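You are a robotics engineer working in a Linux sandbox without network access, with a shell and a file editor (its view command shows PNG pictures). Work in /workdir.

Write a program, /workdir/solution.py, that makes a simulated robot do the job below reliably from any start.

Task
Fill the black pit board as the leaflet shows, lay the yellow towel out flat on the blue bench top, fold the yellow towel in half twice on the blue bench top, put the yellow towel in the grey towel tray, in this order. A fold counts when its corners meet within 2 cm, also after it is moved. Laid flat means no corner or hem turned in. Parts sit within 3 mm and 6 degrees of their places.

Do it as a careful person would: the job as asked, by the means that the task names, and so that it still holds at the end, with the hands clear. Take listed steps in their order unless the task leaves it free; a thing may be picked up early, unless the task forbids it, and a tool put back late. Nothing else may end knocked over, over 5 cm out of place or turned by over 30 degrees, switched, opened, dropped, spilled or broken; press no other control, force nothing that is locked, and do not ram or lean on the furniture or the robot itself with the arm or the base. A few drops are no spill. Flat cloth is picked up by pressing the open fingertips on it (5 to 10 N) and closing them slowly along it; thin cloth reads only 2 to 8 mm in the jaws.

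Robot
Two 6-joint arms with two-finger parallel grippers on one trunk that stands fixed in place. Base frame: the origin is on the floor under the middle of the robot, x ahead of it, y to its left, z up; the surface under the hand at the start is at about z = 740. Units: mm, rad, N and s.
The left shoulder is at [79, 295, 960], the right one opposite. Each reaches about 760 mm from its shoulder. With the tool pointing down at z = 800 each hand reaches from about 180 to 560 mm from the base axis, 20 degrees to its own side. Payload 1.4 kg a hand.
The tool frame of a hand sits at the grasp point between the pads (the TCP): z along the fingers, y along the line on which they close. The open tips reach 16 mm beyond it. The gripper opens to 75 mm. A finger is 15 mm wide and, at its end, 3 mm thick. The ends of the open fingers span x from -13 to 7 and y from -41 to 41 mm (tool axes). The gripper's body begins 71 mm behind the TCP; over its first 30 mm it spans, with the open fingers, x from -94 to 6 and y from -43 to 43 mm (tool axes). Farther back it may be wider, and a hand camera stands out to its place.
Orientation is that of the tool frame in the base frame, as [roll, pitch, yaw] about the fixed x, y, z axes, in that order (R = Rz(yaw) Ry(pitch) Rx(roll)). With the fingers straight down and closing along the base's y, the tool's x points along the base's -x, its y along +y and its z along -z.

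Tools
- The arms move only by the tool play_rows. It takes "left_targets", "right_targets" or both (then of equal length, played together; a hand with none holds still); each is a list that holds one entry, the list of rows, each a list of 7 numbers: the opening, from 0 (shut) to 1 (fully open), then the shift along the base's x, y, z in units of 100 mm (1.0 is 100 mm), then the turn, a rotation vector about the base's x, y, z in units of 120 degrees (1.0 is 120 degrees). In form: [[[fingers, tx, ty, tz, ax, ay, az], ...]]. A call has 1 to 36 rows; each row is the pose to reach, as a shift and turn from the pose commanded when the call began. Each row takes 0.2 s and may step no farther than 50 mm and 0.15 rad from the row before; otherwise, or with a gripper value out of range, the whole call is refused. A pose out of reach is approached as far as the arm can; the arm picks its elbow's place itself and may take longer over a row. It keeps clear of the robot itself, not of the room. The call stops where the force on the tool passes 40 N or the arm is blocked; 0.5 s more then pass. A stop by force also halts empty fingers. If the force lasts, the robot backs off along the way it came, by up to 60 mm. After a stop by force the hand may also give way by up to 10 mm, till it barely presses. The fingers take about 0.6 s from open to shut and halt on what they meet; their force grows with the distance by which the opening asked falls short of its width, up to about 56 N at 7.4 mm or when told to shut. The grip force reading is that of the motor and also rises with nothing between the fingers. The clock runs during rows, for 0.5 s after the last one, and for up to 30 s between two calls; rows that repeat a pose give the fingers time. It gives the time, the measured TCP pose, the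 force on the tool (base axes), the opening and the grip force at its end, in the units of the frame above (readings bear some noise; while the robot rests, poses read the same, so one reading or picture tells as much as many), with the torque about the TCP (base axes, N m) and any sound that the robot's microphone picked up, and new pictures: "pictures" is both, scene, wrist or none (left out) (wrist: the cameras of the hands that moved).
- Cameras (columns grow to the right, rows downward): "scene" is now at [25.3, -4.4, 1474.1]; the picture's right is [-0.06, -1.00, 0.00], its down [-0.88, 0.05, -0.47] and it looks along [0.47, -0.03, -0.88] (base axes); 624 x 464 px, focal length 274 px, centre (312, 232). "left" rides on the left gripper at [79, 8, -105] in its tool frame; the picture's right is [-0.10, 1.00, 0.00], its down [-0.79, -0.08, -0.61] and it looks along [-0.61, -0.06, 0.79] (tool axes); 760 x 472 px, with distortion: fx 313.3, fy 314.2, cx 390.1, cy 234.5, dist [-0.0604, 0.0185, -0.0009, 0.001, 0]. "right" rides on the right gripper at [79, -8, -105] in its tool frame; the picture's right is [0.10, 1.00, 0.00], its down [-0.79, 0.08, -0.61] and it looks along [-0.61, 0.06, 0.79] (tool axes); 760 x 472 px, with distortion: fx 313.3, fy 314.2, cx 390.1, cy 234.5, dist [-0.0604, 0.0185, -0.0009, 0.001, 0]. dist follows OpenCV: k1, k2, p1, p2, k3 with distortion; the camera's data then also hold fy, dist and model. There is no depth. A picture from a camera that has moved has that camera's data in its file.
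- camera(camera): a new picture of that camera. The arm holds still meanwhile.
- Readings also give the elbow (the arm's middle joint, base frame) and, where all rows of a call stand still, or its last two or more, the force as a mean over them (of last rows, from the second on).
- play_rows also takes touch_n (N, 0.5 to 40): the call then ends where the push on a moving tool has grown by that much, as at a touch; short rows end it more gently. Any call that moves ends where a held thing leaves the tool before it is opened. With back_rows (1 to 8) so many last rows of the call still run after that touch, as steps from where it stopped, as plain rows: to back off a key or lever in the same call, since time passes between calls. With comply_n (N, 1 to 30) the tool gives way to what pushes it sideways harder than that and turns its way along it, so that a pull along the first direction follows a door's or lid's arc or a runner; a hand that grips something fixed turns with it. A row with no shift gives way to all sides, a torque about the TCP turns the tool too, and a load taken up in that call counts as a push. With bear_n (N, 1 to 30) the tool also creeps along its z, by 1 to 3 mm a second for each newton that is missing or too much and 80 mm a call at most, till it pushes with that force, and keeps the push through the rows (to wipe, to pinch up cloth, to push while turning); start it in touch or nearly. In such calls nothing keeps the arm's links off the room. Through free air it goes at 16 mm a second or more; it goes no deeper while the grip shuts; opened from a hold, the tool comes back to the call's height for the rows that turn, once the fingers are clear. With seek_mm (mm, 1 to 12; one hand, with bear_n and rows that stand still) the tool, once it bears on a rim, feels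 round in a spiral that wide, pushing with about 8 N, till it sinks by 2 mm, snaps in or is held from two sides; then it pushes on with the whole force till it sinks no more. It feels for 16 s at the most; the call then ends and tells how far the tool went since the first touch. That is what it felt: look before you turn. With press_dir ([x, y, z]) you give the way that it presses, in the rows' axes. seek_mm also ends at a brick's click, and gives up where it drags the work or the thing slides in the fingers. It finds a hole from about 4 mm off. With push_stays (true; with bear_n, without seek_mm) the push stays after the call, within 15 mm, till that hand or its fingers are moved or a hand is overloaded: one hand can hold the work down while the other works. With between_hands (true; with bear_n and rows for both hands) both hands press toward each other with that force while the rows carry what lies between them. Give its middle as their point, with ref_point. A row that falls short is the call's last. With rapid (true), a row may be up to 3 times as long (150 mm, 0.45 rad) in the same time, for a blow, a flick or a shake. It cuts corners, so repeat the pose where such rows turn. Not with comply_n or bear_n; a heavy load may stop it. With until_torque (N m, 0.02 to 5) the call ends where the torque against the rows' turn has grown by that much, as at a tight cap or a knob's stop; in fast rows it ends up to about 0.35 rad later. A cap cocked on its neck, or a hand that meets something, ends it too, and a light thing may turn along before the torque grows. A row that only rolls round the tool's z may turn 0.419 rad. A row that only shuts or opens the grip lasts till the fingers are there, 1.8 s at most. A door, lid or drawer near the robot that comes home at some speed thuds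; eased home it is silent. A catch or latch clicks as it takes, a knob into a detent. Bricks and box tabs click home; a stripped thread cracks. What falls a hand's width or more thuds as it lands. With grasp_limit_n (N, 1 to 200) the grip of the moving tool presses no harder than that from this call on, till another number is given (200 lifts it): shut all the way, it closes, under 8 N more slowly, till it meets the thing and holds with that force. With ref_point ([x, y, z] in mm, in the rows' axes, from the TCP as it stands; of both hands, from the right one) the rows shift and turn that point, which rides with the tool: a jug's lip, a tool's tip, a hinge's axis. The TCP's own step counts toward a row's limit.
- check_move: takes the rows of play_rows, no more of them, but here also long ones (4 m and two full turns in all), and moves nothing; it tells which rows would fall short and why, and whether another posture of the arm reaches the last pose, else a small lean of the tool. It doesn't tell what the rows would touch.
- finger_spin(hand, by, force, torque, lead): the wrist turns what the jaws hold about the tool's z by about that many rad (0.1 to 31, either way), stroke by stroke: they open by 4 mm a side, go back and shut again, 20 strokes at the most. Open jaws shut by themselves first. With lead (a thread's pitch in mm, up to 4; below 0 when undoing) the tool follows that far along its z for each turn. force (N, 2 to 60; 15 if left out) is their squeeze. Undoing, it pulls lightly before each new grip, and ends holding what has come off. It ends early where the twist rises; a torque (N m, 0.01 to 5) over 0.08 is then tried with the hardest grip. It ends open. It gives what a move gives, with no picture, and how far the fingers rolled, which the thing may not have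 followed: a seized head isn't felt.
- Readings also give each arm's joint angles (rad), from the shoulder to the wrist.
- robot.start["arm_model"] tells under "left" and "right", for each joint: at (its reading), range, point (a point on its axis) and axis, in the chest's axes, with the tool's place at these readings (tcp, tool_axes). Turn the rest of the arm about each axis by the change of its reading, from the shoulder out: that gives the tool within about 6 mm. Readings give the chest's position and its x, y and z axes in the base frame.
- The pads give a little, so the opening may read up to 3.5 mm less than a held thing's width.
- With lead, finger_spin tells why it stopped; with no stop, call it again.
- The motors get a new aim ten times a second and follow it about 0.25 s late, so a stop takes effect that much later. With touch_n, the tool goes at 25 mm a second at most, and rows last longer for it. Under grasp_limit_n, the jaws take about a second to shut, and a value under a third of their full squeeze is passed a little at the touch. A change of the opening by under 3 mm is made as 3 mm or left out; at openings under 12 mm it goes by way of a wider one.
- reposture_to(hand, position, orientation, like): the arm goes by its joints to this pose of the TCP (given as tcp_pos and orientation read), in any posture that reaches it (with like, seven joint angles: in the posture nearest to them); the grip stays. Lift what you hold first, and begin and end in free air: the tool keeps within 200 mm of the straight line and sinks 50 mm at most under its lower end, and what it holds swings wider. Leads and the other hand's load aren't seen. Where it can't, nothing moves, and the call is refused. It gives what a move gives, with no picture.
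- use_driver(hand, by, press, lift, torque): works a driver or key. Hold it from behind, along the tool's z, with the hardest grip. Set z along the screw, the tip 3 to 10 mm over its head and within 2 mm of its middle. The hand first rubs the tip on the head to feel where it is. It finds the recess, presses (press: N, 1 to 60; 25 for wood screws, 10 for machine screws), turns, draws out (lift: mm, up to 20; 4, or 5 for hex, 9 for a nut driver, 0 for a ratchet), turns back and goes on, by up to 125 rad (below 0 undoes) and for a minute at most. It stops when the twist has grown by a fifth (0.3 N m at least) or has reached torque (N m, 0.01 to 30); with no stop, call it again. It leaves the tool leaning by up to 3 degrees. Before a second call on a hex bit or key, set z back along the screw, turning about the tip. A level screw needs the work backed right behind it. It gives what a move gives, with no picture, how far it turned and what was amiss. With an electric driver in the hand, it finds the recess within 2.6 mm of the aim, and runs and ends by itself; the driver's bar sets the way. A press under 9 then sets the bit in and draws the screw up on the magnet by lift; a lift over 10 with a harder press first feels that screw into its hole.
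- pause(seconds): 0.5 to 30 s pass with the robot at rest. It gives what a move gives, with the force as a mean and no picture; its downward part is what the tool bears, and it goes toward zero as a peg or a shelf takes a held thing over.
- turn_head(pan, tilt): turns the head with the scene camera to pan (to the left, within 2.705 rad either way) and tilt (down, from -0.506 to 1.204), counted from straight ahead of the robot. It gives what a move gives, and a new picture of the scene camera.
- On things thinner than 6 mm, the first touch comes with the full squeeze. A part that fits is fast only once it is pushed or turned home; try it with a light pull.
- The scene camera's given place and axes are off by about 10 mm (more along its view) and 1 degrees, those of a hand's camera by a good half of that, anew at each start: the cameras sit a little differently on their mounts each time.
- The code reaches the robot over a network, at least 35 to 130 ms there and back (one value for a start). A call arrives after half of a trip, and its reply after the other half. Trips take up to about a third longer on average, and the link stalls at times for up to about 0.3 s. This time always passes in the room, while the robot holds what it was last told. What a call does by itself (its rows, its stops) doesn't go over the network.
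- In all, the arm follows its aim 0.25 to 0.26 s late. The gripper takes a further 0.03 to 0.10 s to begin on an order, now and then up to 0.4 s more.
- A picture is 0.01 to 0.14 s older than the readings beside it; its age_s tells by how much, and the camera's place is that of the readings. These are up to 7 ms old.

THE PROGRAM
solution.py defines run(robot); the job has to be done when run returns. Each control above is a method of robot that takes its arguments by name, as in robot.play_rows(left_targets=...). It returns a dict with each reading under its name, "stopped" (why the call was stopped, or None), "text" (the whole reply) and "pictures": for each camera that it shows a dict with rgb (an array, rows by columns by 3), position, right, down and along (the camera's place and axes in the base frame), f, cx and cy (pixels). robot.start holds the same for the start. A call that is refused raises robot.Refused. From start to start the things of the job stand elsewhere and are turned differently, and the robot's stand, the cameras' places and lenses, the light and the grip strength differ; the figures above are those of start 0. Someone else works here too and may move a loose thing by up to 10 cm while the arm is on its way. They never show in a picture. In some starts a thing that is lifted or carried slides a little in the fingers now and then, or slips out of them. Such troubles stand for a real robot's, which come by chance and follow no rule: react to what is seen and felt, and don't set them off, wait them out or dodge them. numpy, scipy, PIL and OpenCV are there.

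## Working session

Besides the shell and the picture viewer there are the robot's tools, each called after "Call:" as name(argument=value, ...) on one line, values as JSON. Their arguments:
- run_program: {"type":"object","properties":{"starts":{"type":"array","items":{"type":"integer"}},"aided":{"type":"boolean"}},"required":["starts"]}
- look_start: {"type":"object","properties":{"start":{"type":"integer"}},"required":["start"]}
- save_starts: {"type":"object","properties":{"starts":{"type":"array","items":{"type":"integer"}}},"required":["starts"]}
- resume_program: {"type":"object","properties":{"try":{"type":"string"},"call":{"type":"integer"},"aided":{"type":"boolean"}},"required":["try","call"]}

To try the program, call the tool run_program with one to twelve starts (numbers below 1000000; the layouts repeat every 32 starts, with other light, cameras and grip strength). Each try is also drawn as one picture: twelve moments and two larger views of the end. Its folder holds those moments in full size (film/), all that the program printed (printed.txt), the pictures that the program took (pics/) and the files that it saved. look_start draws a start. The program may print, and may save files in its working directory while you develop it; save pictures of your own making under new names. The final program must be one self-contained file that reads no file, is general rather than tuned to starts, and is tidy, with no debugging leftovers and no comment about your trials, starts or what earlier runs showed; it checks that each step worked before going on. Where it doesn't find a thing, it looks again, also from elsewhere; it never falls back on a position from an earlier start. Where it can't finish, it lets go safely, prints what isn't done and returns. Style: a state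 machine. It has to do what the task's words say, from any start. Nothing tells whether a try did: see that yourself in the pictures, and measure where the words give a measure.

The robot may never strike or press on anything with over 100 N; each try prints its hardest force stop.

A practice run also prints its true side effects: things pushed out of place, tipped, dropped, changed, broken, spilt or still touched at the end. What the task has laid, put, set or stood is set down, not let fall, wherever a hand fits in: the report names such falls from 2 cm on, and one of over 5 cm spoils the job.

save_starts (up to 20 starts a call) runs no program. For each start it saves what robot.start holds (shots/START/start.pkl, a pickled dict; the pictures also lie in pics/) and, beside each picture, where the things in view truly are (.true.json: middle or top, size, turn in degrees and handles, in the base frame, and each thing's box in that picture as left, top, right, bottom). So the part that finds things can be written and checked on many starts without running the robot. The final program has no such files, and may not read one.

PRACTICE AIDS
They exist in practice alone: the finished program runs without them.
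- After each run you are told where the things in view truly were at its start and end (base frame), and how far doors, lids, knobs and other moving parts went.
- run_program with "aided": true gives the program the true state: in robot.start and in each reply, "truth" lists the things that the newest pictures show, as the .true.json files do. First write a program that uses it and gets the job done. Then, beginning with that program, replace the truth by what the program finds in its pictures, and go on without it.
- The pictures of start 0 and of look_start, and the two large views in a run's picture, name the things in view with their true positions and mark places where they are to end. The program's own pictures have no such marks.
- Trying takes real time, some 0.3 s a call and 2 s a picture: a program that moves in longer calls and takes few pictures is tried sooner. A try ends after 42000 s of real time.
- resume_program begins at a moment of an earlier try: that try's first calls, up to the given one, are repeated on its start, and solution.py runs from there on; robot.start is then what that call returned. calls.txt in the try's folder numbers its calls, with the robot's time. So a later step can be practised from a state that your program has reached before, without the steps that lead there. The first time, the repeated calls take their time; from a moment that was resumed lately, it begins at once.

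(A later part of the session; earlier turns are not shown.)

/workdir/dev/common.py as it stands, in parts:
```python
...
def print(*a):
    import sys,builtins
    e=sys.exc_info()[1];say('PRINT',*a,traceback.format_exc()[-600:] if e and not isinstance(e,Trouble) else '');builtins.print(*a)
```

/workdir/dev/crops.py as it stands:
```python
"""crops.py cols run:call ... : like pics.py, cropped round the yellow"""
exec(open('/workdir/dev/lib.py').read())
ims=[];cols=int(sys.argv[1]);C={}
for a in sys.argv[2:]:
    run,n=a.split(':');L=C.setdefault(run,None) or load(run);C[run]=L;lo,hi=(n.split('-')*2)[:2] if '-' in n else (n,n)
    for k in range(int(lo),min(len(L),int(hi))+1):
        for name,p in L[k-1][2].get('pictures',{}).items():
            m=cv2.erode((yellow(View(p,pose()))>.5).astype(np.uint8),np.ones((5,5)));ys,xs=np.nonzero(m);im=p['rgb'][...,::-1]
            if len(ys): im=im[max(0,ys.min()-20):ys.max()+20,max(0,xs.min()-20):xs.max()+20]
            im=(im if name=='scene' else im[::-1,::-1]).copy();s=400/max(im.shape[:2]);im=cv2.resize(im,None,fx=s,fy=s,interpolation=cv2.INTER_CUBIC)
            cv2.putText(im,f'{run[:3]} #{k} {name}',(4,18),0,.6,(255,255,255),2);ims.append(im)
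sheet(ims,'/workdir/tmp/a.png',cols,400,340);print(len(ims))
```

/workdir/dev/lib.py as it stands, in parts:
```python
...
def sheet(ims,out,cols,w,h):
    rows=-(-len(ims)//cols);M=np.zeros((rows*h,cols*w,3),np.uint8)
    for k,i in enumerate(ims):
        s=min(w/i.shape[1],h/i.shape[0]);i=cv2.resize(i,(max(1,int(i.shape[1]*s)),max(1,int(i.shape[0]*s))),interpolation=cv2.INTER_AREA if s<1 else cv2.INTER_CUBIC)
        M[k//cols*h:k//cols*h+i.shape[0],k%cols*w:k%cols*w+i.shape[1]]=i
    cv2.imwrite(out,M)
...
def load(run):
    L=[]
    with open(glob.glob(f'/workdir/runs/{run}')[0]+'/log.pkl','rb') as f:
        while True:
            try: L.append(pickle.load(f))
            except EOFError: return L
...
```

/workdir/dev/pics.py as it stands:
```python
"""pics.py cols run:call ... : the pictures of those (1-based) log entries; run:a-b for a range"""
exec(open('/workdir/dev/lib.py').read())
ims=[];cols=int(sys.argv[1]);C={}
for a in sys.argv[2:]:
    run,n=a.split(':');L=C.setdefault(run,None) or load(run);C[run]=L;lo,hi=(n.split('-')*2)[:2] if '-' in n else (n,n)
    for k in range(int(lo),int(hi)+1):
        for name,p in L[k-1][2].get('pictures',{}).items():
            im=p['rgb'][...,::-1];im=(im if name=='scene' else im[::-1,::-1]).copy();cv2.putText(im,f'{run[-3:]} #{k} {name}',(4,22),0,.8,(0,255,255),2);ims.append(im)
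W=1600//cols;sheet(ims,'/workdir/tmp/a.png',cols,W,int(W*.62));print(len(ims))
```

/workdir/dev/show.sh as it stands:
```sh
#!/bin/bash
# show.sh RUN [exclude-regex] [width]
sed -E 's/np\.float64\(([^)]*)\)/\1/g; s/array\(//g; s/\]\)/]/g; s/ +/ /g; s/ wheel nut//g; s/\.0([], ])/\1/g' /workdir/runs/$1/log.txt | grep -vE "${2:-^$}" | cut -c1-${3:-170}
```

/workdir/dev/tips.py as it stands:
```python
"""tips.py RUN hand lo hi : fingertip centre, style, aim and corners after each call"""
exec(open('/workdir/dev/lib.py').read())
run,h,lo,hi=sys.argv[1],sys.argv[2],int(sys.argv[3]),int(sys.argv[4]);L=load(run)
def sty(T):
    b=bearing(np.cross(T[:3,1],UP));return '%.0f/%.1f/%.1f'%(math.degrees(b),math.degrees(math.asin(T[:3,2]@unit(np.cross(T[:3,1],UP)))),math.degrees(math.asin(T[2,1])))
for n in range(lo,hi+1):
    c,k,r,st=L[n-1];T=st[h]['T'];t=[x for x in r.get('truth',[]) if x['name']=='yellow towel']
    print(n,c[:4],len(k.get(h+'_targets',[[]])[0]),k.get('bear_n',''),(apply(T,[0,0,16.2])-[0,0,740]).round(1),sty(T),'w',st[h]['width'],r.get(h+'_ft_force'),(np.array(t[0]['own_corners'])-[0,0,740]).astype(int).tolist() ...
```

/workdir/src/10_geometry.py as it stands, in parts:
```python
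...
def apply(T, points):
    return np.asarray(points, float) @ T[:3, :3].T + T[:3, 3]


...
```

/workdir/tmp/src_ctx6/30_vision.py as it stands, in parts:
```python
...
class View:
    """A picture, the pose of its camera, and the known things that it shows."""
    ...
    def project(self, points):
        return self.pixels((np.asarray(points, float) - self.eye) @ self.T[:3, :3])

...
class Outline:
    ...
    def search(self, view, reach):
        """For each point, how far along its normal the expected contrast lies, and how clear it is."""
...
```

```bash
cd /workdir; for r in runs/01[2-6]_*; do echo == $r; dev/show.sh $(basename $r) 'sight_seat|lower|locate|pick|hand_over|displacement|calib|get_ready|letgo' 230 | head -14; done 2>/dev/null | cut -c1-230 | head -90
```

```text
== runs/012_start10
 109 27.4 #8 Traceback (most recent call last):
 File "solution.py", line 1574, in run
 rig.play({R:sweep('right',R.T,tool([360,-20,900],rad(150),rad(60)),20)});rig.hand_view(R)
 ~~~~~~~~^^^^^^^^^^^^^^^^^^^^^^^^^^^^^^^^^^^^^^^^^^^^^^^^^^^^^^^^^^^^^^^^
 File "solution.py", line 921, in play
 raise Trouble("a pose is out of reach")
<run_path>.Trouble: a pose is out of reach

== runs/013_start36
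== runs/013_start43
== runs/013_start59
== runs/013_start69
== runs/013_start74
== runs/014_start100
 191 56.6 #38 inspect ('red', [519., 489., 748.], [509, 493, 750]
 265 74.5 #59 seat ('red', ([ 0.5, -1.4, 10. ], 0, [594, 250, 763], -104.0), 0.96, [('red', 0.97)]
 272 77 #61 inspect ('red', [373., 430., 748.], [367, 432, 750]
 357 98.9 #82 seat ('red', ([-0.9, -1.4, 10. ], 0, [594, 250, 763], -104.0), 0.91, [('red', 1.0), ('red', 0.75)]
 365 101.9 #84 inspect ('blue', [466., 53., 750.], [468, 60, 750]
 435 121.5 #105 seat ('blue', ([ 0.9, 1.4, 10. ], 0, [594, 250, 763], -104.0), 0.96, [('red', None), ('red', None), ('blu', 0.94)]
 445 125.1 #107 inspect ('blue', [326., -20., 750.], [331, -16, 750]
 533 146.8 #126 seat ('blue', ([-0.3, 0.5, 10. ], 0, [594, 250, 763], -104.0), 0.96, [('red', None), ('red', None), ('blu', None), ('blu', 0.83)]
 540 149.2 #128 inspect ('socket', [410., 321., 762.], [407, 325, 761]
 695 183.7 #159 seat ('socket', ([-0. , 0.9, 21. ], 0, [593, 250, 763], -104.0), 0.93, [('red', None), ('red', 0.86), ('blu', 0.71), ('blu', None), ('soc', 1.0)]
 706 187.4 #161 inspect ('valve tool', [ 278., -230., 748.], [281, -227, 746]
 967 244.2 #212 seat ('valve tool', ([ 0.8, 0.4, 46. ], 0, [594, 250, 763], -104.0), 0.88, [('red', 0.97), ('red', 0.87), ('blu', None), ('blu', 0.91), ('soc', 0.99), ('val', 0.75)]
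 976 246.4 #214 inspect ('paint marker', [ 313., -464., 748.], [319, -450, 747]
1032 262.5 #224 PRINT Setback: there is no clear way for the arm.
== runs/014_start101
 169 49.5 #34 inspect ('red', [437., 416., 749.], [443, 410, 750]
 253 69.3 #58 seat ('red', ([ 0.3, -0.7, 10. ], 0, [623, 263, 763], 102.0), 0.98, [('red', 0.74)]
 262 72.1 #60 inspect ('red', [432., -18., 751.], [435, -17, 750]
 347 93.9 #85 seat ('red', ([-0. , 0.6, 10. ], 0, [623, 263, 763], 102.0), 0.96, [('red', 1.0), ('red', 0.89)]
 355 96.6 #87 inspect ('blue', [417., 283., 750.], [423, 280, 750]
 439 119.9 #113 seat ('blue', ([ 0. , -0.6, 10. ], 0, [623, 263, 763], 102.0), 0.96, [('red', 0.92), ('red', None), ('blu', 1.0)]
 446 122.3 #115 inspect ('blue', [677., 84., 749.], [680, 80, 750]
 494 136.9 #127 put_aside 
 503 138.9 #129 inspect ('blue', [340., -0., 751.], [344, 1, 750]
 503 138.9 #129 bring_nearer 
 604 159.7 #152 seat ('blue', ([ 0.4, -0.4, 10. ], 0, [623, 263, 763], 102.0), 0.94, [('red', None), ('red', 0.77), ('blu', 0.98), ('blu', 0.92)]
 614 162.5 #154 inspect ('socket', [488., 53., 762.], [492, 51, 761]
 856 206.9 #189 stop: stopped in row 2 (left hand): it sank and bears again, or is held from two sides; the commanded pose is now the measured one
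 865 209.2 #192 seat ('socket', ([ 0.3, 1.1, 21. ], 0, [623, 263, 763], 102.0), 0.9, [('red', 1.0), ('red', 0.88), ('blu', None), ('blu', 0.85), ('soc', 0.98)]
== runs/014_start106
 203 60.6 #38 inspect ('red', [300., 270., 750.], [320, 269, 750]
 293 82 #57 seat ('red', ([ 0.3, 0.5, 10. ], 0, [480, 262, 763], -83.0), 0.94, [('red', 1.0)]
 302 84.8 #59 inspect ('red', [256., 168., 750.], [278, 167, 750]
 325 92.7 #63 inspect ('red', [258., 168., 750.], [278, 167, 750]
 348 101.4 #69 PRINT Setback: the red is not in the jaws.
 366 107.3 #72 recover 
 384 114.8 #74 inspect ('red', [222., 108., 750.], [243, 107, 750]
 460 137.4 #97 seat ('red', ([ 0.5, -0.1, 10. ], 0, [480, 262, 763], -83.0), 0.97, [('red', None), ('red', None)]
 471 141.7 #99 inspect ('blue', [303., 36., 751.], [323, 36, 750]
 579 166.8 #124 seat ('blue', ([ 0.4, -1. , 10. ], 0, [480, 262, 763], -83.0), 0.98, [('red', None), ('red', None), ('blu', 1.0)]
 672 195.9 #140 inspect TROUBLE the blue is nowhere to be seen
 672 195.9 #140 PRINT Setback: the blue is nowhere to be seen.
 688 200.3 #143 recover 
 778 231.8 #159 inspect TROUBLE the blue is nowhere to be seen
== runs/014_start107
 202 60.9 #38 inspect ('red', [211., 362., 750.], [233, 343, 750]
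 324 93.8 #58 put_aside 
 335 98.2 #60 inspect ('red', [ 384., -128., 753.], [392, -136, 750]
 335 98.2 #60 bring_nearer 
 404 118.7 #81 seat ('red', ([-0.6, -0.5, 10. ], 0, [463, 277, 763], -78.0), 0.93, [('red', 0.91)]
 481 148.5 #97 inspect TROUBLE the red is nowhere to be seen
 481 148.5 #97 PRINT Setback: the red is nowhere to be seen.
 495 152.7 #100 recover 
 603 188.3 #116 inspect TROUBLE the red is nowhere to be seen
 603 188.3 #116 PRINT Setback: the red is nowhere to be seen.
 619 192.2 #119 recover 
 722 228.1 #135 inspect TROUBLE the red is nowhere to be seen
 722 228.1 #135 PRINT Setback: the red is nowhere to be seen.
 737 231.9 #138 recover 
== runs/014_start112
 194 58 #38 inspect ('red', [465., 521., 748.], [459, 525, 750]
 286 79.5 #61 seat ('red', ([ 0.4, -1.2, 10. ], 0, [572, 188, 763], 142.0), 0.96, [('red', 0.92)]
 295 82.3 #63 inspect ('red', [364., 292., 749.], [362, 298, 750]
 378 103.3 #82 seat ('red', ([ 1.4, -0.4, 10. ], 0, [572, 188, 763], 142.0), 0.92, [('red', 0.96), ('red', 0.96)]
 386 106 #84 inspect ('blue', [591., 398., 749.], [589, 409, 750]
 405 114.4 #91 PRINT Setback: the blue is not in the jaws.
 420 119.7 #94 recover 
 436 126.9 #96 inspect ('blue', [612., 421., 748.], [609, 430, 750]
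 524 148.7 #122 seat ('blue', ([ 0.8, -0.3, 10. ], 0, [572, 188, 763], 142.0), 0.86, [('red', None), ('red', None), ('blu', 0.75)]
 534 151.2 #124 inspect ('blue', [366., 85., 751.], [369, 93, 750]
 620 170.5 #148 seat ('blue', ([ 0. , 0.3, 10. ], 0, [572, 188, 763], 142.0), 0.97, [('red', None), ('red', None), ('blu', 0.93), ('blu', 1.0)]
 628 173.1 #150 inspect ('socket', [ 429., -109., 764.], [437, -99, 761]
 716 194 #175 seat ('socket', ([-0.4, -0.4, 21. ], 0, [572, 188, 763], 142.0), 0.94, [('red', None), ('red', None), ('blu', None), ('blu', None), ('soc', 1.0)]
 727 197.7 #177 inspect ('valve tool', [ 421., -221., 748.], [433, -210, 746]
== runs/014_start123
```

```bash
cd /workdir; python dev/tips.py 035_start259 right 289 293 | cut -c1-100; python dev/tips.py 035_start259 left 301 305 | cut -c1-100;  python dev/tips.py 035_start259 right 339 343 | cut -c1-100; python dev/tips.py 035_start259 left 339 343 | cut -c1-100; python - <<'E'
exec(open('/workdir/dev/lib.py').read())
L=load('035_start259')
for n in (303,304): print([l[:230] for l in L[n-1][2]['text'].split('\n')[:3]])
E
grep -h "shut" runs/011_*/log.txt | sed -E 's/np\.float64\(([^)]*)\)/\1/g; s/array\(//g' | awk 'NR%7==1' | cut -c1-150 | head -8
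```

```text
289 play 2  [400.9  31.8  26.5] 90/25.4/-0.2 w 36.0 [1.3, 0.9, 0.9] [[479, 88, 3], [395, 44, 3], [62
290 play 1  [400.5  32.3  17.7] 90/25.2/-0.4 w 36.0 [1.4, 0.5, 1.1] [[479, 87, 3], [395, 46, 4], [62
291 play 5 5 [401.7  33.2  14.4] 90/25.4/-0.5 w 36.0 [-1.9, -1.2, 4.1] [[479, 87, 3], [396, 46, 5], 
292 play 2 5 [403.8  36.3   6.3] 90/25.6/-1.0 w 0.0 [-1.5, -2.2, 5.4] [[471, 89, 3], [392, 50, 5], [
293 play 2  [395.1  27.2  17.3] 90/23.9/1.1 w 0.0 [1.2, 0.3, -0.2] [[471, 90, 3], [388, 44, 4], [622
301 play 2  [396.7  18.2  23.7] -89/24.7/-0.1 w 36.2 [-0.9, -0.5, 1.0] [[455, 103, 5], [391, 43, 4],
302 play 1  [397.6  17.4  18.2] -89/24.9/0.0 w 36.2 [-0.5, 1.1, 2.3] [[455, 103, 6], [392, 43, 4], [
303 play 5 5 [399.   16.2  15.6] -89/25.3/0.6 w 36.2 [-0.9, 1.2, 3.6] [[455, 103, 6], [393, 42, 5], 
304 play 2 5 [402.   11.5   6. ] -89/26.4/1.0 w 0.0 [-0.5, 1.8, 5.8] [[450, 100, 4], [387, 41, 5], [
305 play 2  [391.8  18.3  26.6] -89/24.9/-1.0 w 0.0 [1.3, -0.3, -0.7] [[451, 101, 3], [386, 42, 4], 
339 play 2  [405.   32.5  23.5] 27/35.1/-0.1 w 36.0 [0.3, -0.1, -0.3] [[449, 95, 3], [384, 37, 4], [
340 play 1  [405.4  32.9  17.9] 27/35.2/0.0 w 36.0 [-0.9, 0.8, 0.5] [[449, 95, 3], [384, 38, 4], [62
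341 play 5 5 [408.7  36.2  10. ] 27/36.3/0.2 w 36.0 [0.6, 0.7, 2.3] [[450, 96, 3], [387, 40, 5], [62
342 play 2 5 [416.8  41.9   8.2] 27/38.4/0.6 w 7.4 [-1.9, -2.4, 5.1] [[457, 107, 3], [400, 40, 5], [
343 play 2  [404.3  30.2  19.3] 27/34.6/-0.4 w 7.4 [0.3, -0.1, -0.6] [[440, 101, 8], [382, 27, 7], [
339 play 2  [606.1 -49.2  28.2] -65/42.0/0.1 w 36.0 [-4.8, 1.6, 0.7] [[449, 95, 3], [384, 37, 4], [6
340 play 1  [605.4 -49.7  17.3] -65/42.0/-0.1 w 36.0 [-2.6, 1.6, 1.0] [[449, 95, 3], [384, 38, 4], [
341 play 5 5 [609.2 -50.7   9.9] -65/42.8/0.3 w 36.0 [-4.3, 2.6, 2.7] [[450, 96, 3], [387, 40, 5], [
342 play 2 5 [616.4 -60.9   9.2] -66/45.8/1.4 w 3.8 [0.8, -0.8, 3.1] [[457, 107, 3], [400, 40, 5], [
343 play 2  [605.1 -53.3  13. ] -66/43.0/-0.5 w 3.8 [4.5, -2.0, -0.7] [[440, 101, 8], [382, 27, 7], 
['time: 388.9', 'left_tcp_pos: [397.7, 19.2, 774.9]', 'left_orientation: [-3.133, 0.494, 1.688]']
['time: 391.9', 'left_tcp_pos: [400.6, 14.8, 765.4]', 'left_orientation: [3.142, 0.513, 1.679]']
 211  67.5 #40   shut [('l', -0.9, 3.8, [-1.8, 1.7, 4.6])] [[-4.1, -3. ,  3.3])]
 758 155.2 #74   shut [('l', 1.9, 4.0, [-0.6, 1.2, 5.4]), ('r', 0.9, 5.0, [-2.7, -0.7, 6.1])] [[-3.2,  2.9, -0.5]), [-5.3, -5.2,  1.8])]
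1178 172.7 #94   shut [('r', 8.2, 7.8, [-2.1, -2.3, 8.0])] [[-11.9,  -1. ,  -5.5])]
 199  62.5 #38   shut [('l', -0.2, 4.0, [-2.3, 1.5, 5.5])] [[-3.6, -1. ,  2.2])]
 584 110.5 #62   shut [('l', 0.9, 3.4, [-0.8, 0.1, 4.1]), ('r', 1.6, 3.6, [-0.8, -0.9, 4.2])] [[-1.2,  3.8, -0.4]), [-5.1, -6.6,  0.9])]
 340  78.2 #44   shut [('r', 3.2, 4.8, [-0.8, -1.0, 7.0])] [[-14.1,  -0.1,   2.7])]
```

```bash
cd /workdir; for r in 016_start1 016_start33 016_start65; do echo == $r; dev/show.sh $r 'sight_seat|lower|locate|pick|hand_over|displacement|calib|get_ready|letgo|carry|seat|inspect' 200 | head -9; done 2>/dev/null | cut -c1-200
```

```text
== 016_start1
 124 47.1 #33 METHOD {1: 'M', 2: 'M'} [ 0.9 0.4 -0. ]
 304 97.6 #70 look area 0.372 sides [265 178 140 163] flaw 22 | open 0.38 top 57 [[559, 65, 3], [475, -20, 3], [723, -113, 3], [624, 96, 4]]
 304 97.6 #70 place [455. 40.] 0.0
 442 115.6 #77 pinch TROUBLE a hand has missed the towel
 442 115.6 #77 draw_near TROUBLE a hand has missed the towel
 442 115.6 #77 TROUBLE a hand has missed the towel
 468 122.7 #82 look area 0.410 sides [260 181 161 174] flaw 23 | open 0.41 top 53 [[545, 61, 3], [473, -32, 3], [726, -112, 3], [623, 96, 5]]
 468 122.7 #82 place [455. 40.] 0.0
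 586 140.7 #89 pinch TROUBLE a hand has missed the towel
== 016_start33
 119 45.7 #33 METHOD {1: 'C', 2: 'C'} [ 1. 0.7 -0. ]
 613 172 #119 Traceback (most recent call last):
 File "solution.py", line 2324, in run
 ~~~~~~~~~~~~~~^^^^^^^^^^^^^^^^^^^^
 File "solution.py", line 2235, in g
 try: r=f(self,*a,**k)
 ~^^^^^^^^^^^^^
 raise Trouble(f"the {part.name} did not go home")
<run_path>.Trouble: the valve tool did not go home
== 016_start65
 130 47.8 #33 METHOD {1: 'X', 2: 'X'} [ 0.4 -0.3 -0. ]
 335 106.5 #81 look area 0.349 sides [263 177 126 158] flaw 27 | open 0.38 top 57 [[558, 65, 3], [474, -20, 3], [722, -113, 3], [623, 96, 4]]
 336 106.5 #81 place [465. 40.] 0.0
 465 125 #88 pinch TROUBLE a hand has missed the towel
 465 125 #88 draw_near TROUBLE a hand has missed the towel
 465 125 #88 TROUBLE a hand has missed the towel
 493 132.3 #93 look area 0.365 sides [235 173 157 164] flaw 21 | open 0.39 top 53 [[551, 56, 3], [482, -45, 3], [723, -113, 3], [622, 97, 4]]
 493 132.3 #93 place [465. 40.] 0.0
 601 150.9 #100 pinch [('l', [502., -52.], (-17, 35), (-17, 35), 4.0)]
```

```bash
cd /workdir; for r in 016_start1 016_start65; do echo == $r; dev/show.sh $r 'TROUBLE|place|sight_seat|lower|locate|pick|hand_over|displacement|calib|get_ready|letgo|carry|seat|inspect|METHOD' 200 | head -9|tail -7; done 2>/dev/null | cut -c1-180; python dev/tips.py 016_start1 left 73 76 | cut -c1-90;python dev/tips.py 016_start65 left 84 87 | cut -c1-90
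```

```text
== 016_start1
 590 141.3 #90 stop: stopped in row 1 (right hand): the held thing left the tool; the commanded pose is now the measured one
 611 147.8 #94 look area 0.418 sides [256 187 173 168] flaw 20 | open 0.42 top 53 [[538, 63, 3], [471, -40, 3], [728, -111, 3], [623, 96, 5]]
 717 166.6 #101 pinch [('r', [491., -49.], (-15, 25), (-15, 25), 4.0)]
 762 172.6 #104 draw_near 
 773 176.8 #106 look area 0.602 sides [304 120 295 312] flaw 32 | open 0.61 top 47 [[528, 111, 8], [335, 151, 3], [458, -107, 3], [693, 63, 4]]
 849 194.9 #115 pinch [('l', [354., 139.], (-28, 25), (-54, 42), 3.4), ('r', [464., -85.], (70, 25), (44, 42), 4.8)]
 988 212.2 #121 look area 0.970 sides [291 296 294 285] flaw 7 | open 0.98 top 8 [[603, 196, 6], [310, 188, 5], [314, -101, 4], [607, -101, 4]]
== 016_start65
 493 132.3 #93 look area 0.365 sides [235 173 157 164] flaw 21 | open 0.39 top 53 [[551, 56, 3], [482, -45, 3], [723, -113, 3], [622, 97, 4]]
 601 150.9 #100 pinch [('l', [502., -52.], (-17, 35), (-17, 35), 4.0)]
 645 157.1 #103 draw_near 
 659 160.6 #105 look area 0.572 sides [291 194 205 264] flaw 34 | open 0.60 top 47 [[529, 119, 4], [337, 107, 3], [464, -110, 3], [680, 80, 4]]
 837 187.2 #114 pinch [('l', [359., 105.], (-35, 25), (-53, 42), 7.5), ('r', [470., -86.], (76, 25), (46, 42), 4.4)]
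1002 204.1 #120 look area 0.732 sides [312 219 234 257] flaw 18 | open 0.76 top 39 [[552, 105, 3], [365, 199, 3], [325, -71, 6], [619, -28, 6]]
1146 246.2 #135 look area 0.779 sides [302 212 279 263] flaw 16 | open 0.80 top 30 [[564, 89, 3], [355, 199, 3], [333, -74, 3], [624, -48, 7]]
73 play 0  [297.6 299.3 563.2] 0/89.2/0.3 w 22.1 [0.1, 0.7, 0.1] [[558, 65, 3], [474, -22,
74 play 0  [297.6 299.3 563.2] 0/89.2/0.3 w 22.1 [0.5, -0.3, 0.4] [[558, 65, 3], [474, -22
75 play 0 5 [297.6 299.3 563.2] 0/89.2/0.3 w 22.1 [-0.4, 0.4, -0.4] [[557, 65, 3], [475, -
76 play 0 5 [297.6 299.3 563. ] 0/89.2/0.3 w 22.1 [0.2, 0.1, 0.6] [[552, 61, 3], [479, -23
84 play 2  [504.5 -31.   26.7] -11/35.2/-0.2 w 40.0 [-0.9, -0.9, -0.2] [[558, 65, 3], [474
85 play 1  [504.6 -30.2  20.3] -11/35.4/-0.3 w 40.0 [0.8, -1.0, 1.0] [[558, 65, 3], [474, 
86 play 5 5 [506.4 -31.8  15.2] -11/36.0/-0.3 w 40.0 [-1.3, 0.9, 2.6] [[557, 65, 3], [476,
87 play 2 5 [517.7 -36.7   8.3] -11/38.5/-0.8 w 0.0 [-3.0, 1.0, 4.9] [[549, 53, 3], [490, 
```

```bash
cd /workdir; dev/show.sh 016_start65 'place|sight_seat|lower|locate|pick|hand_over|displacement|calib|get_ready|seat|inspect|METHOD' 200 | tail -9 | cut -c1-200; python dev/crops.py 4 016_start65:104-135 016_start1:106-121
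```

```text
 837 187.2 #114 pinch [('l', [359., 105.], (-35, 25), (-53, 42), 7.5), ('r', [470., -86.], (76, 25), (46, 42), 4.4)]
 908 192.3 #115 carry [('l', [ -9., -13., -2.], 7.0), ('r', [-5., 18., 8.], 2.6)]
 975 197.7 #116 carry [('l', [ 5., -6., 9.], 6.6), ('r', [13., 18., 14.], 2.2)]
1002 204.1 #120 look area 0.732 sides [312 219 234 257] flaw 18 | open 0.76 top 39 [[552, 105, 3], [365, 199, 3], [325, -71, 6], [619, -28, 6]]
1125 238.4 #130 pinch TROUBLE a hand has missed the towel
1125 238.4 #130 TROUBLE a hand has missed the towel
1146 246.2 #135 look area 0.779 sides [302 212 279 263] flaw 16 | open 0.80 top 30 [[564, 89, 3], [355, 199, 3], [333, -74, 3], [624, -48, 7]]
1260 281 #145 pinch TROUBLE a hand has missed the towel
1260 281 #145 TROUBLE a hand has missed the towel
11
```

View /workdir/tmp/a.png

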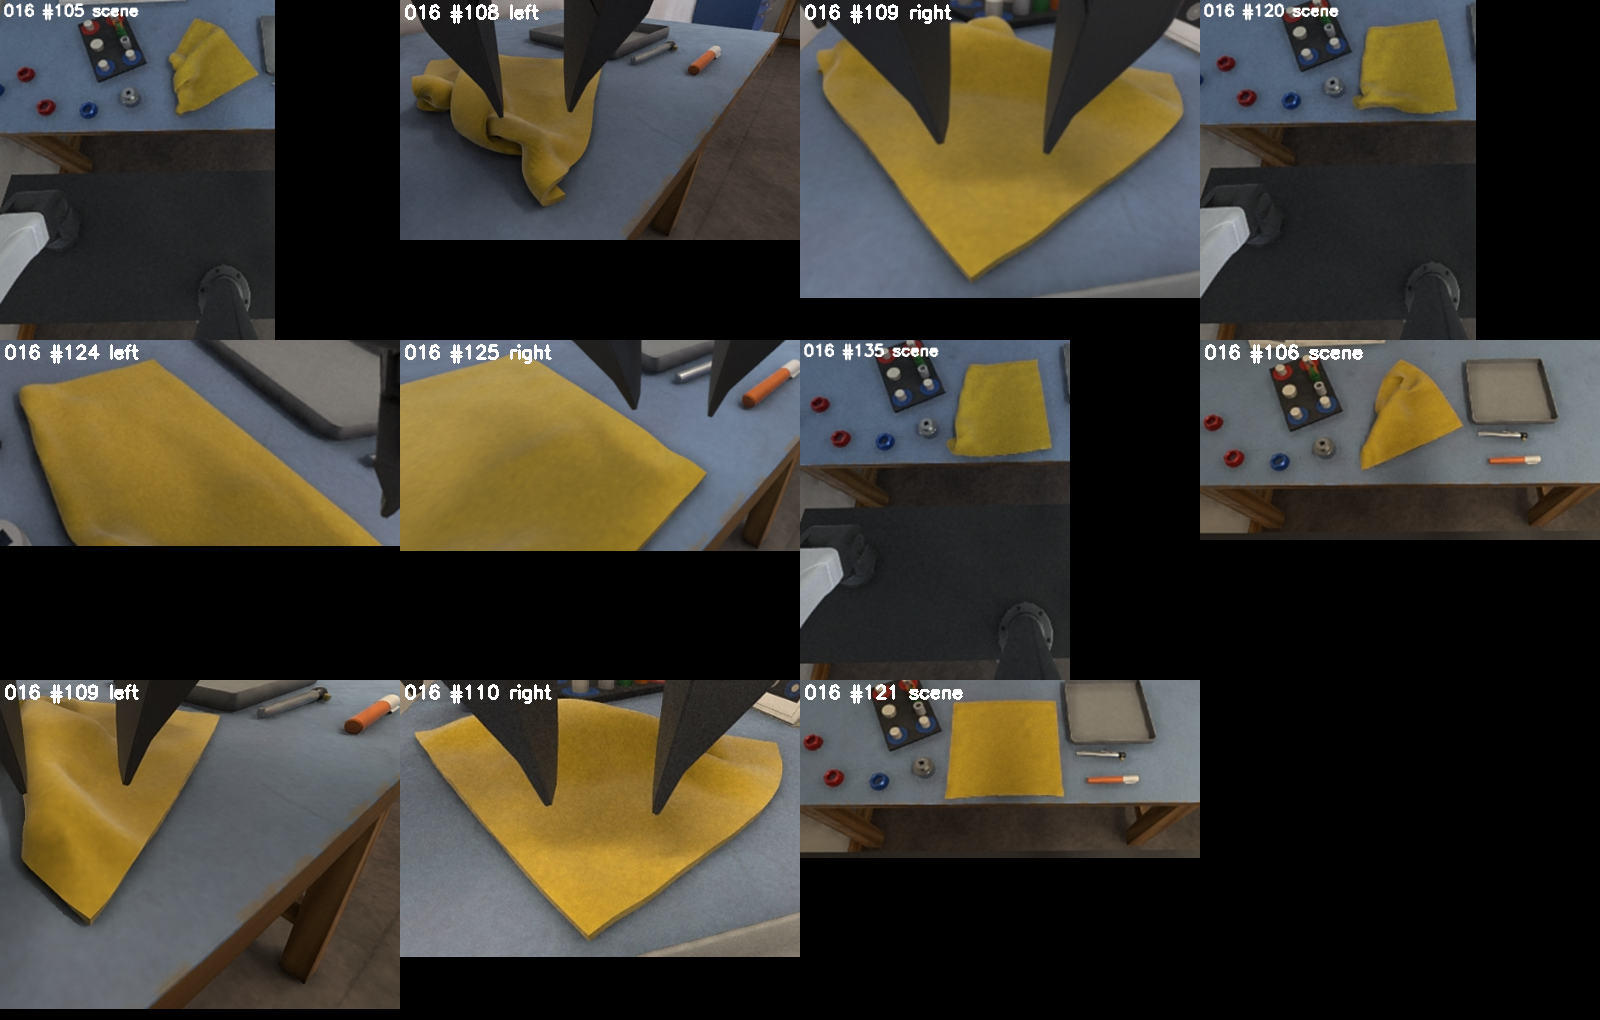

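```bash
cd /workdir; for r in 011_start1 011_start225 014_start100 014_start123 015_start132 015_start219 016_start1 035_start259 035_start278 034_start1; do echo -n "$r: "; grep -E '^ *[0-9]+ +[0-9.]+ #' runs/$r/log.txt | awk '{t=$1;s=$2; if(s>=n){printf "%d@%d ",s,t; n=s+60}} END{print "end",s,t}'; done; ls runs/035_start259; nproc; free -m | head -2
```

```text
011_start1: 4@29 67@211 128@696 end 158.5 793
011_start225: 4@28 66@228 136@834 end 190.4 1286
014_start100: 6@30 67@231 134@471 196@731 262@1032 end 273.1 1067
014_start123: 5@29 76@256 end 76.5 256
015_start132: 6@30 69@218 143@528 208@842 end 217.5 874
015_start219: 6@32 68@218 130@484 192@918 256@1175 319@1414 379@1602 end 415.1 1734
016_start1: 6@25 82@241 147@611 212@988 277@1255 end 309.3 1423
035_start259: 5@28 68@247 128@449 208@727 269@952 329@1183 392@1523 467@1988 end 492.0 2168
035_start278: 6@29 72@248 135@424 196@617 260@766 end 283.3 818
034_start1: 0@8 218@23 281@253 end 337.0 756
calls.txt
film
film.png
log.pkl
log.txt
pics
printed.txt
solution.py
2
               total        used        free      shared  buff/cache   available
Mem:            3984         323        3253          13         637        3660
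```

```bash
cd /workdir; awk '/def draw_near/,/^$/' runs/016_start1/solution.py | head -24 | cut -c1-170; python dev/tips.py 016_start1 right 100 104 | cut -c1-140;  python dev/tips.py 016_start65 left 126 129 | cut -c1-140; python dev/tips.py 016_start65 right 126 129 | cut -c1-80
```

```text
    def draw_near(self, place):
        """Pull the towel by a hem's nearer end to the near side of its place."""
        towel = self.scene.towel
        ends = [min(hem[1:], key=lambda k: towel.rim[k, 0]) for hem in towel.hems()[:1]]
        tips = [(norm(towel.rim[k] - place.middle + [150, 0, 0]) / 50 + 8 * (k not in ends), k) for k in towel.tips()]
        goals = [place.middle + rz(place.turn) @ [-115, y, 0] for y in (70, 30, -10)]
        self.drag(tips, lambda start: goals)

100 play 2 5 [508.9 -42.8   3.9] -15/27.1/1.8 w 4.1 [-0.9, 0.4, 7.0] [[537, 64, 3], [485, -25, 5], [727, -111, 3], [622, 96, 4]]
101 play 2  [496.1 -51.1  12.9] -15/25.0/-0.6 w 4.0 [1.2, 0.2, -0.5] [[537, 64, 3], [475, -33, 9], [727, -111, 3], [622, 96, 4]]
102 play 14  [347.2 109.5  24.9] -15/24.9/0.7 w 4.0 [0.1, -0.8, -0.6] [[527, 110, 9], [327, 127, 20], [457, -107, 3], [692, 63, 4]]
103 play 2  [346.8 108.8  23.5] -15/24.8/0.5 w 30.0 [-0.1, -0.3, 0.4] [[527, 111, 8], [334, 151, 3], [457, -107, 3], [692, 63, 4]]
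104 play 4  [345.7 106.3  83.7] -15/24.6/-0.0 w 30.0 [-0.3, 0.0, -0.2] [[527, 111, 8], [334, 151, 3], [457, -107, 3], [692, 63, 4]]
126 play 23  [603.3 -10.7  28.1] -31/42.3/0.2 w 39.6 [-3.3, 0.9, 0.2] [[552, 105, 3], [365, 199, 3], [325, -71, 6], [619, -28, 6]]
127 play 1  [602.1 -15.5  18.1] -32/41.8/-0.2 w 39.6 [2.3, -0.4, -0.6] [[552, 105, 3], [365, 199, 3], [325, -71, 6], [619, -28, 6]]
128 play 5 5 [604.6 -16.4   9.2] -32/42.3/-0.1 w 39.8 [-1.5, -0.3, 1.3] [[553, 105, 3], [365, 199, 3], [325, -71, 1], [621, -30, 6]]
129 play 2 5 [616.8 -28.4   7.1] -33/46.1/-0.4 w 1.1 [-2.8, 1.8, 5.0] [[564, 89, 3], [355, 199, 3], [351, -52, 1], [629, -44, 10]]
126 play 23  [345.8 -54.5  22.9] -48/25.0/-0.4 w 40.3 [-0.5, -1.3, 0.0] [[552, 1
127 play 1  [344.9 -55.6  17. ] -48/25.1/0.1 w 40.3 [0.1, 0.2, -0.2] [[552, 105,
128 play 5 5 [345.3 -54.4   6. ] -48/25.1/0.4 w 40.3 [-0.5, -1.2, 2.0] [[553, 10
129 play 2 5 [356.1 -49.8   5. ] -48/26.3/2.7 w 4.0 [-0.2, -0.1, 6.0] [[564, 89,
```

```bash
cd /workdir; python - <<'E'
import glob,re
for f in sorted(glob.glob('runs/01[56]_*/log.txt')+glob.glob('runs/035_*/log.txt')):
    out=[];cur=[]
    for l in open(f):
        m=re.search(r' lower \((?:np.float64\()?(-?[\d.]+)',l)
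        if m: cur.append(m.group(1).split('.')[0])
        m=re.search(r" seat \('(\w+)",l)
        if m: out.append(m.group(1)[:3]+':'+','.join(cur));cur=[]
        if 'Setback' in l: out.append('!'+l.split('Setback: ')[1][:22].replace(' ','_')+':'+','.join(cur));cur=[]
    print(f[5:17],' '.join(out)[:230])
E
```

```text
015_start132 val:1 pai:0 pre:0
015_start139 val:-0 pai:1,-0 pre:30,-1
015_start153 val:1 pai:5,1 pre:-1
015_start170 red:-0 red:-0 blu:-1 !the_blue_wheel_nut_can: !the_blue_wheel_nut_is_: !the_blue_wheel_nut_is_: !the_blue_wheel_nut_is_:
015_start186 red:-0 red:0 blu:-0 blu:-0 soc:1
015_start209 red:-0 red:-0 blu:-1 !the_board_is_not_to_be: blu:3,-0 !the_socket_did_not_go_:16,18,17,16,16,16,17 !the_socket_did_not_go_:3,13,16,16,16,13,16,15 !the_socket_did_not_go_:2,16,17,15,16,17,16,16
015_start219 red:0 red:0 blu:-1 blu:21,7,5 soc:0 !the_valve_tool_does_no: !the_valve_tool_does_no: !the_valve_tool_does_no: !the_valve_tool_does_no:
016_start1/l val:0
016_start33/ 
016_start65/ val:0
035_start259 red:-0 red:-0 blu:1 blu:0 soc:0 val:1 pai:-2 pre:28,28,0 !a_pinch_has_not_taken_: !a_pinch_has_not_taken_: !a_pinch_has_not_taken_: !a_pinch_has_not_taken_: !a_pinch_has_not_taken_:
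035_start264 red:-0 red:0 blu:-0 blu:0 soc:0 val:3 pai:1 pre:31,31,-0 !a_part_is_not_in_its_p: !the_pressure_tester_ca: !the_pressure_tester_ca: !the_pressure_tester_ca: !the_pressure_tester_ca: !the_pressure_tester_ca: !the_pressure_tester_ca
035_start273 red:1 red:-0 blu:-0 blu:0 !the_socket_did_not_go_:17,13,10,15,11,11,12 !the_socket_cannot_be_s:5,15 !the_socket_did_not_go_:5,13,15,14,13,12,12,14 !the_place_of_the_socke:6 !the_place_of_the_socke: !the_place_of_the_socke: !the_pl
035_start278 !the_arm_was_stopped_on: red:-0 red:-0 !the_arm_was_stopped_on: !the_blue_wheel_nut_is_: !the_blue_wheel_nut_is_: !the_blue_wheel_nut_is_: !the_blue_wheel_nut_is_: !the_blue_wheel_nut_is_: !the_blue_wheel_nut_is_: !the_blue_wheel_
```

```bash
cd /workdir; for r in 035_start259 015_start139; do dev/show.sh $r 'locate' 110 | awk '/pressure|hand_over/{n++} {a[NR]=$0} / seat \(.paint/{s=NR} / seat \(.pres/{e=NR} END{for(i=s+1;i<=e;i++)print a[i]}' | grep -v '^$' | cut -d' ' -f4- | cut -c1-100| uniq -f1 | head -17; echo; done
```

```text
pick r w11 hold [-26.4 0. 21.9] tilt 70.7
hand_over l w11.2 hold [23.5 -0. 72.3] tilt -20.4
sight_seat (True, 'l w11.2 hold [23.5 -0. 72.3] tilt -20.4', [37.8, 41.6, 86.3])
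sight_seat (True, 'l w11.2 hold [23.5 -0. 72.3] tilt -20.4', [37.4, 42.3, 61.4])
sight_seat (True, 'l w11.2 hold [23.5 -0. 72.3] tilt -20.4', [37.8, 41.1, 54.7])
lower (28.7, [-0.2, 1. , 7.8])
sight_seat (True, 'l w11.2 hold [23.5 -0. 72.3] tilt -20.4', [37.5, 43.5, 90.2])
sight_seat (True, 'l w11.2 hold [23.5 -0. 72.3] tilt -20.4', [37.9, 43.3, 61.6])
sight_seat (True, 'l w11.2 hold [23.5 -0. 72.3] tilt -20.4', [38.7, 40.4, 51.9])
sight_seat (True, 'l w11.2 hold [23.5 -0. 72.3] tilt -20.4', [38.2, 42.1, 52.7])
lower (28.9, [0.8, 0.6, 7.9])
stop: stopped in row 2 (left hand): it sank and bears again, or is held from two sides; the co
lower (0.4, [-0.2, 0.7, -0.9])
seat ('pressure tester', ([ 0.3, 2.3, 64. ], 0, [537, 357, 763], -106.0), 0.77, [('red', None)

#137 inspect ('pressure tester', [ 314., -382., 748.], [307, -385, 747]
#144 pick r w10.9 hold [26.6 0. 4.5] tilt -109.2
#159 hand_over l w11.2 hold [11.2 0. 75.8] tilt -10.3
#161 sight_seat (True, 'l w11.2 hold [13.8 1.3 75.4] tilt -12.0', [39. , 43.4, 87.4])
#163 sight_seat (True, 'l w11.2 hold [13.8 1.3 75.4] tilt -12.0', [36.1, 41.9, 59.6])
#165 sight_seat (True, 'l w11.2 hold [17.4 2. 75.3] tilt -14.2', [34.9, 45.8, 54.6])
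#167 sight_seat (True, 'l w11.2 hold [22. 2.5 75. ] tilt -17.3', [34.6, 45.3, 50.5])
#169 sight_seat (True, 'l w11.2 hold [19.7 2.2 75.3] tilt -15.9', [41.2, 40.2, 50.8])
#171 sight_seat (True, 'l w11.2 hold [16.7 2. 75.5] tilt -14.0', [39.6, 40.6, 48.2])
#172 lower (30.3, [ 2.4, -0.4, 6.3])
#175 sight_seat (True, 'l w11.2 hold [14.1 1.8 75.9] tilt -12.5', [38. , 41.8, 88.2])
#177 sight_seat (True, 'l w11.2 hold [26.6 1.6 73.8] tilt -20.0', [27.5, 45.6, 61. ])
#179 sight_seat (True, 'l w11.2 hold [31.7 2.3 72.6] tilt -23.2', [33.4, 44.5, 55.2])
#181 sight_seat (True, 'l w11.2 hold [39.9 3.3 70.1] tilt -29.1', [30.7, 45.1, 52.6])
#183 sight_seat (True, 'l w11.2 hold [39.9 3.3 70.1] tilt -29.1', [37.5, 44.2, 50.4])
#185 sight_seat (True, 'l w11.2 hold [38.4 3.5 70.8] tilt -28.2', [39.8, 41.3, 49.5])
#188 lower (-1.4, [-3.2, -0.6, 0.1])
```

```bash
cd /workdir; cat dev/lib.py | cut -c1-200 | head -53; grep -n "class Pen" -A42 src/40_models.py | cut -c1-170; grep -n "def kit" -A32 src/40_models.py | cut -c1-170
```

```text
import glob, pickle, json, time, os, sys
for _f in sorted(glob.glob('/workdir/src/[0-9]*.py')):
    exec(compile(open(_f).read(), _f, 'exec'))
np.set_printoptions(precision=2, suppress=True, linewidth=170)
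def given(pic): return pose(pic['position'], Rotation.from_matrix(np.array([pic['right'],pic['down'],pic['along']]).T).as_matrix())
def read_pose(d,h): return pose(d[h+'_tcp_pos'],Rotation.from_euler('xyz',d[h+'_orientation']).as_matrix())
def draw(view, fits, scale=2, crop=True):
    im=cv2.resize(view.rgb[...,::-1].astype(np.uint8),None,fx=scale,fy=scale,interpolation=cv2.INTER_CUBIC); allp=[]
    for f in fits:
        for v,o,uv,cl in f.edges:
            if v is not view: continue
            pr=v.project(apply(f.T,o.points)); ok=(abs(((pr-uv)*o.normal).sum(1))<1.2)&(cl>0); allp.append(pr)
            for p,k in zip(pr,ok): cv2.circle(im,tuple(np.round(((p+.5)*scale-.5)*4).astype(int).tolist()),4,(0,255,0) if k else (255,0,255),-1,cv2.LINE_AA,2)
    if crop and allp and len(np.vstack(allp)):
        a=np.vstack(allp);lo=np.maximum((a.min(0)-15)*scale,0).astype(int);hi=((a.max(0)+15)*scale).astype(int);im=im[lo[1]:hi[1],lo[0]:hi[0]]
    return im[::-1,::-1].copy() if view.size[0]==760 else im
def sheet(ims,out,cols,w,h):
    rows=-(-len(ims)//cols);M=np.zeros((rows*h,cols*w,3),np.uint8)
    for k,i in enumerate(ims):
        s=min(w/i.shape[1],h/i.shape[0]);i=cv2.resize(i,(max(1,int(i.shape[1]*s)),max(1,int(i.shape[0]*s))),interpolation=cv2.INTER_AREA if s<1 else cv2.INTER_CUBIC)
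        M[k//cols*h:k//cols*h+i.shape[0],k%cols*w:k%cols*w+i.shape[1]]=i
    cv2.imwrite(out,M)
def hull_dist(view,solid_pts,T,uv_flat):
    l=apply(inv(view.T)@T,solid_pts);f=l[:,:2]/l[:,2:]*view.focal[0]
    r=cv2.convexHull(f.astype(np.float32),returnPoints=False).ravel();a=f[r];n=unit(np.roll(a,-1,0)-a)[:,::-1]*[1,-1]
    return (uv_flat@n.T-(a*n).sum(1)).max(1)
def flat_of(view,uv):
    l=view.rays(uv)@view.T[:3,:3];return l[:,:2]/l[:,2:]*view.focal[0]
def finger_solids(w): return [Solid(p.points+[0,s*w/2,0],BLACK) for s in (1,-1) for p in FINGERS[s]]+PALM
def mount_of(h,pics):
    """camera pose in the tool frame from pictures of equal opening"""
    V=[View(p,CAMERA_MOUNT[h]) for p,w in pics];S=finger_solids(pics[0][1])
    G=[pose(-CAMERA_MOUNT[h][:3,2]*d) for d in range(-30,36,5)]
    T0=max((slide(v,S,G,50,behind=ANY_BACKDROP)[0] for v in V[:3]),key=lambda a:a[0])[1]
    f=Fit(V,S,pose(T0[:3,3]),[8,8,10,.3,.3,.3],prior=np.eye(4),reaches=(12,8,5,3,2),behind=ANY_BACKDROP)
    return inv(f.T)@CAMERA_MOUNT[h],f
def load(run):
    L=[]
    with open(glob.glob(f'/workdir/runs/{run}')[0]+'/log.pkl','rb') as f:
        while True:
            try: L.append(pickle.load(f))
            except EOFError: return L
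def track(run,h,lo,hi):
    """integrated command vs reading"""
    L=load(run);s=int(run.split('start')[1])%32;C=None
    for n,(c,k,r,st) in enumerate(L,1):
        if h+'_tcp_pos' not in r: continue
        rd=read_pose(r,h)
        if C is None: C=read_pose(pickle.load(open(f'/workdir/shots/{s}/start.pkl','rb')),h)
        rows=k.get(h+'_targets',[[]])[0];step=np.zeros(3)
        if rows: w=np.array(rows[-1]);step=w[1:4]*100;C=pose(C[:3,3]+step,rotm(w[4:]*rad(120))@C[:3,:3])
        if r.get('stopped'): C=rd
        if lo<=n<=hi: print(n,c[:4],len(rows),'t%.1f'%r['time'],'step',step.round(1),'read',rd[:3,3].round(1),'lag',(rd[:3,3]-C[:3,3]).round(1),'F',r[h+'_ft_force'],'w',r[h+'_gripper_width'],'STOP' if
142:class Pen(Thing):
143-    """A tool that stands in a tube; its z runs from its lower to its upper end, past two places to hold it."""
144-
145-    def __init__(self, name, solids, width, grips, tube):
146-        self.length = max(solid.high[2] for solid in solids)
147-        super().__init__(name, solids, 360, pose([-self.length / 2, 0, width / 2], ry(rad(90))))
148-        self.width, self.grips, self.depth = width, grips, TUBE_TOP - PLATE
149-        self.clear = self.length - grips[1] + 22
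150-        self.seats, self.seat = [np.array([tube, 42, PLATE])], None
151-        self.balls = np.array([[0, 0, z, width / 2] for z in np.linspace(width / 2, self.length - 6, 12)])
152-
153-
154-def kit():
155-    """The loose parts in the order of the leaflet."""
156-    nuts = [
157-        Ring(f"{name} wheel nut", nut_solids(colour), 60, 36, 5, [(x, -40), (x, 40)], PEG_TOP)
158-        for name, colour, x in (("red", RED, -84), ("blue", BLUE, 84))
159-        for _ in range(2)
160-    ]
161-    return nuts + [
162-        Ring("socket", socket_solids(), 90, 32, 27.3, [(0, -38)], WIDE_PEG_TOP),
163-        Pen("valve tool", valve_tool_solids(), 13, (14, 51), 0),
164-        Pen("paint marker", marker_solids(), 15, (28, 72), -38),
165-        Pen("pressure tester", tester_solids(), 12, (28, 68), 38),
166-    ]
154:def kit():
155-    """The loose parts in the order of the leaflet."""
156-    nuts = [
157-        Ring(f"{name} wheel nut", nut_solids(colour), 60, 36, 5, [(x, -40), (x, 40)], PEG_TOP)
158-        for name, colour, x in (("red", RED, -84), ("blue", BLUE, 84))
159-        for _ in range(2)
160-    ]
161-    return nuts + [
162-        Ring("socket", socket_solids(), 90, 32, 27.3, [(0, -38)], WIDE_PEG_TOP),
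163-        Pen("valve tool", valve_tool_solids(), 13, (14, 51), 0),
164-        Pen("paint marker", marker_solids(), 15, (28, 72), -38),
165-        Pen("pressure tester", tester_solids(), 12, (28, 68), 38),
166-    ]
```

```bash
cd /workdir; cat > tmp/pens.py <<'E'
exec(open('/workdir/dev/lib.py').read())
ims=[]
for run in sys.argv[1:]:
    L=load(run);lines=open(f'runs/{run}/log.txt').read().split('\n')
    for i,l in enumerate(lines):
        if ' lower ' in l and 'sight_seat' in lines[i-1] and any(w in lines[i-1] for w in ('w10.','w11.','w12.','w13.','w14.')):
            n=int(lines[i-1].split('#')[1].split()[0]);c,k,r,st=L[n-1];h=k['camera'];a=st[h]
            v=View(r['pictures'][h],a['T']@a['mount']);P=a['T']@a['hold'];uv=v.project(P[:3,3]);u,w=uv.round().astype(int)
            im=cv2.resize(r['pictures'][h]['rgb'][w-40:w+40,u-40:u+40,::-1],None,fx=4,fy=4,interpolation=cv2.INTER_CUBIC)
            rad_=6 if 'w11' in lines[i-1] else 7
            for t in np.radians(range(0,360,30)):
                q=(v.project(apply(P,[rad_*np.cos(t),rad_*np.sin(t),0]))-[u-40,w-40]+.5)*4;cv2.circle(im,tuple(map(int,q)),1,(0,0,255),-1)
            im=im[::-1,::-1].copy();cv2.putText(im,run[-3:]+' #%d '%n+l.split('lower')[1].replace('np.float64','')[:8],(3,15),0,.55,(0,255,255),1);ims.append(im)
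sheet(ims,'tmp/a.png',5,320,320)
E
python tmp/pens.py 035_start259 035_start264 015_start132 015_start153
```

```text
(no output)
```

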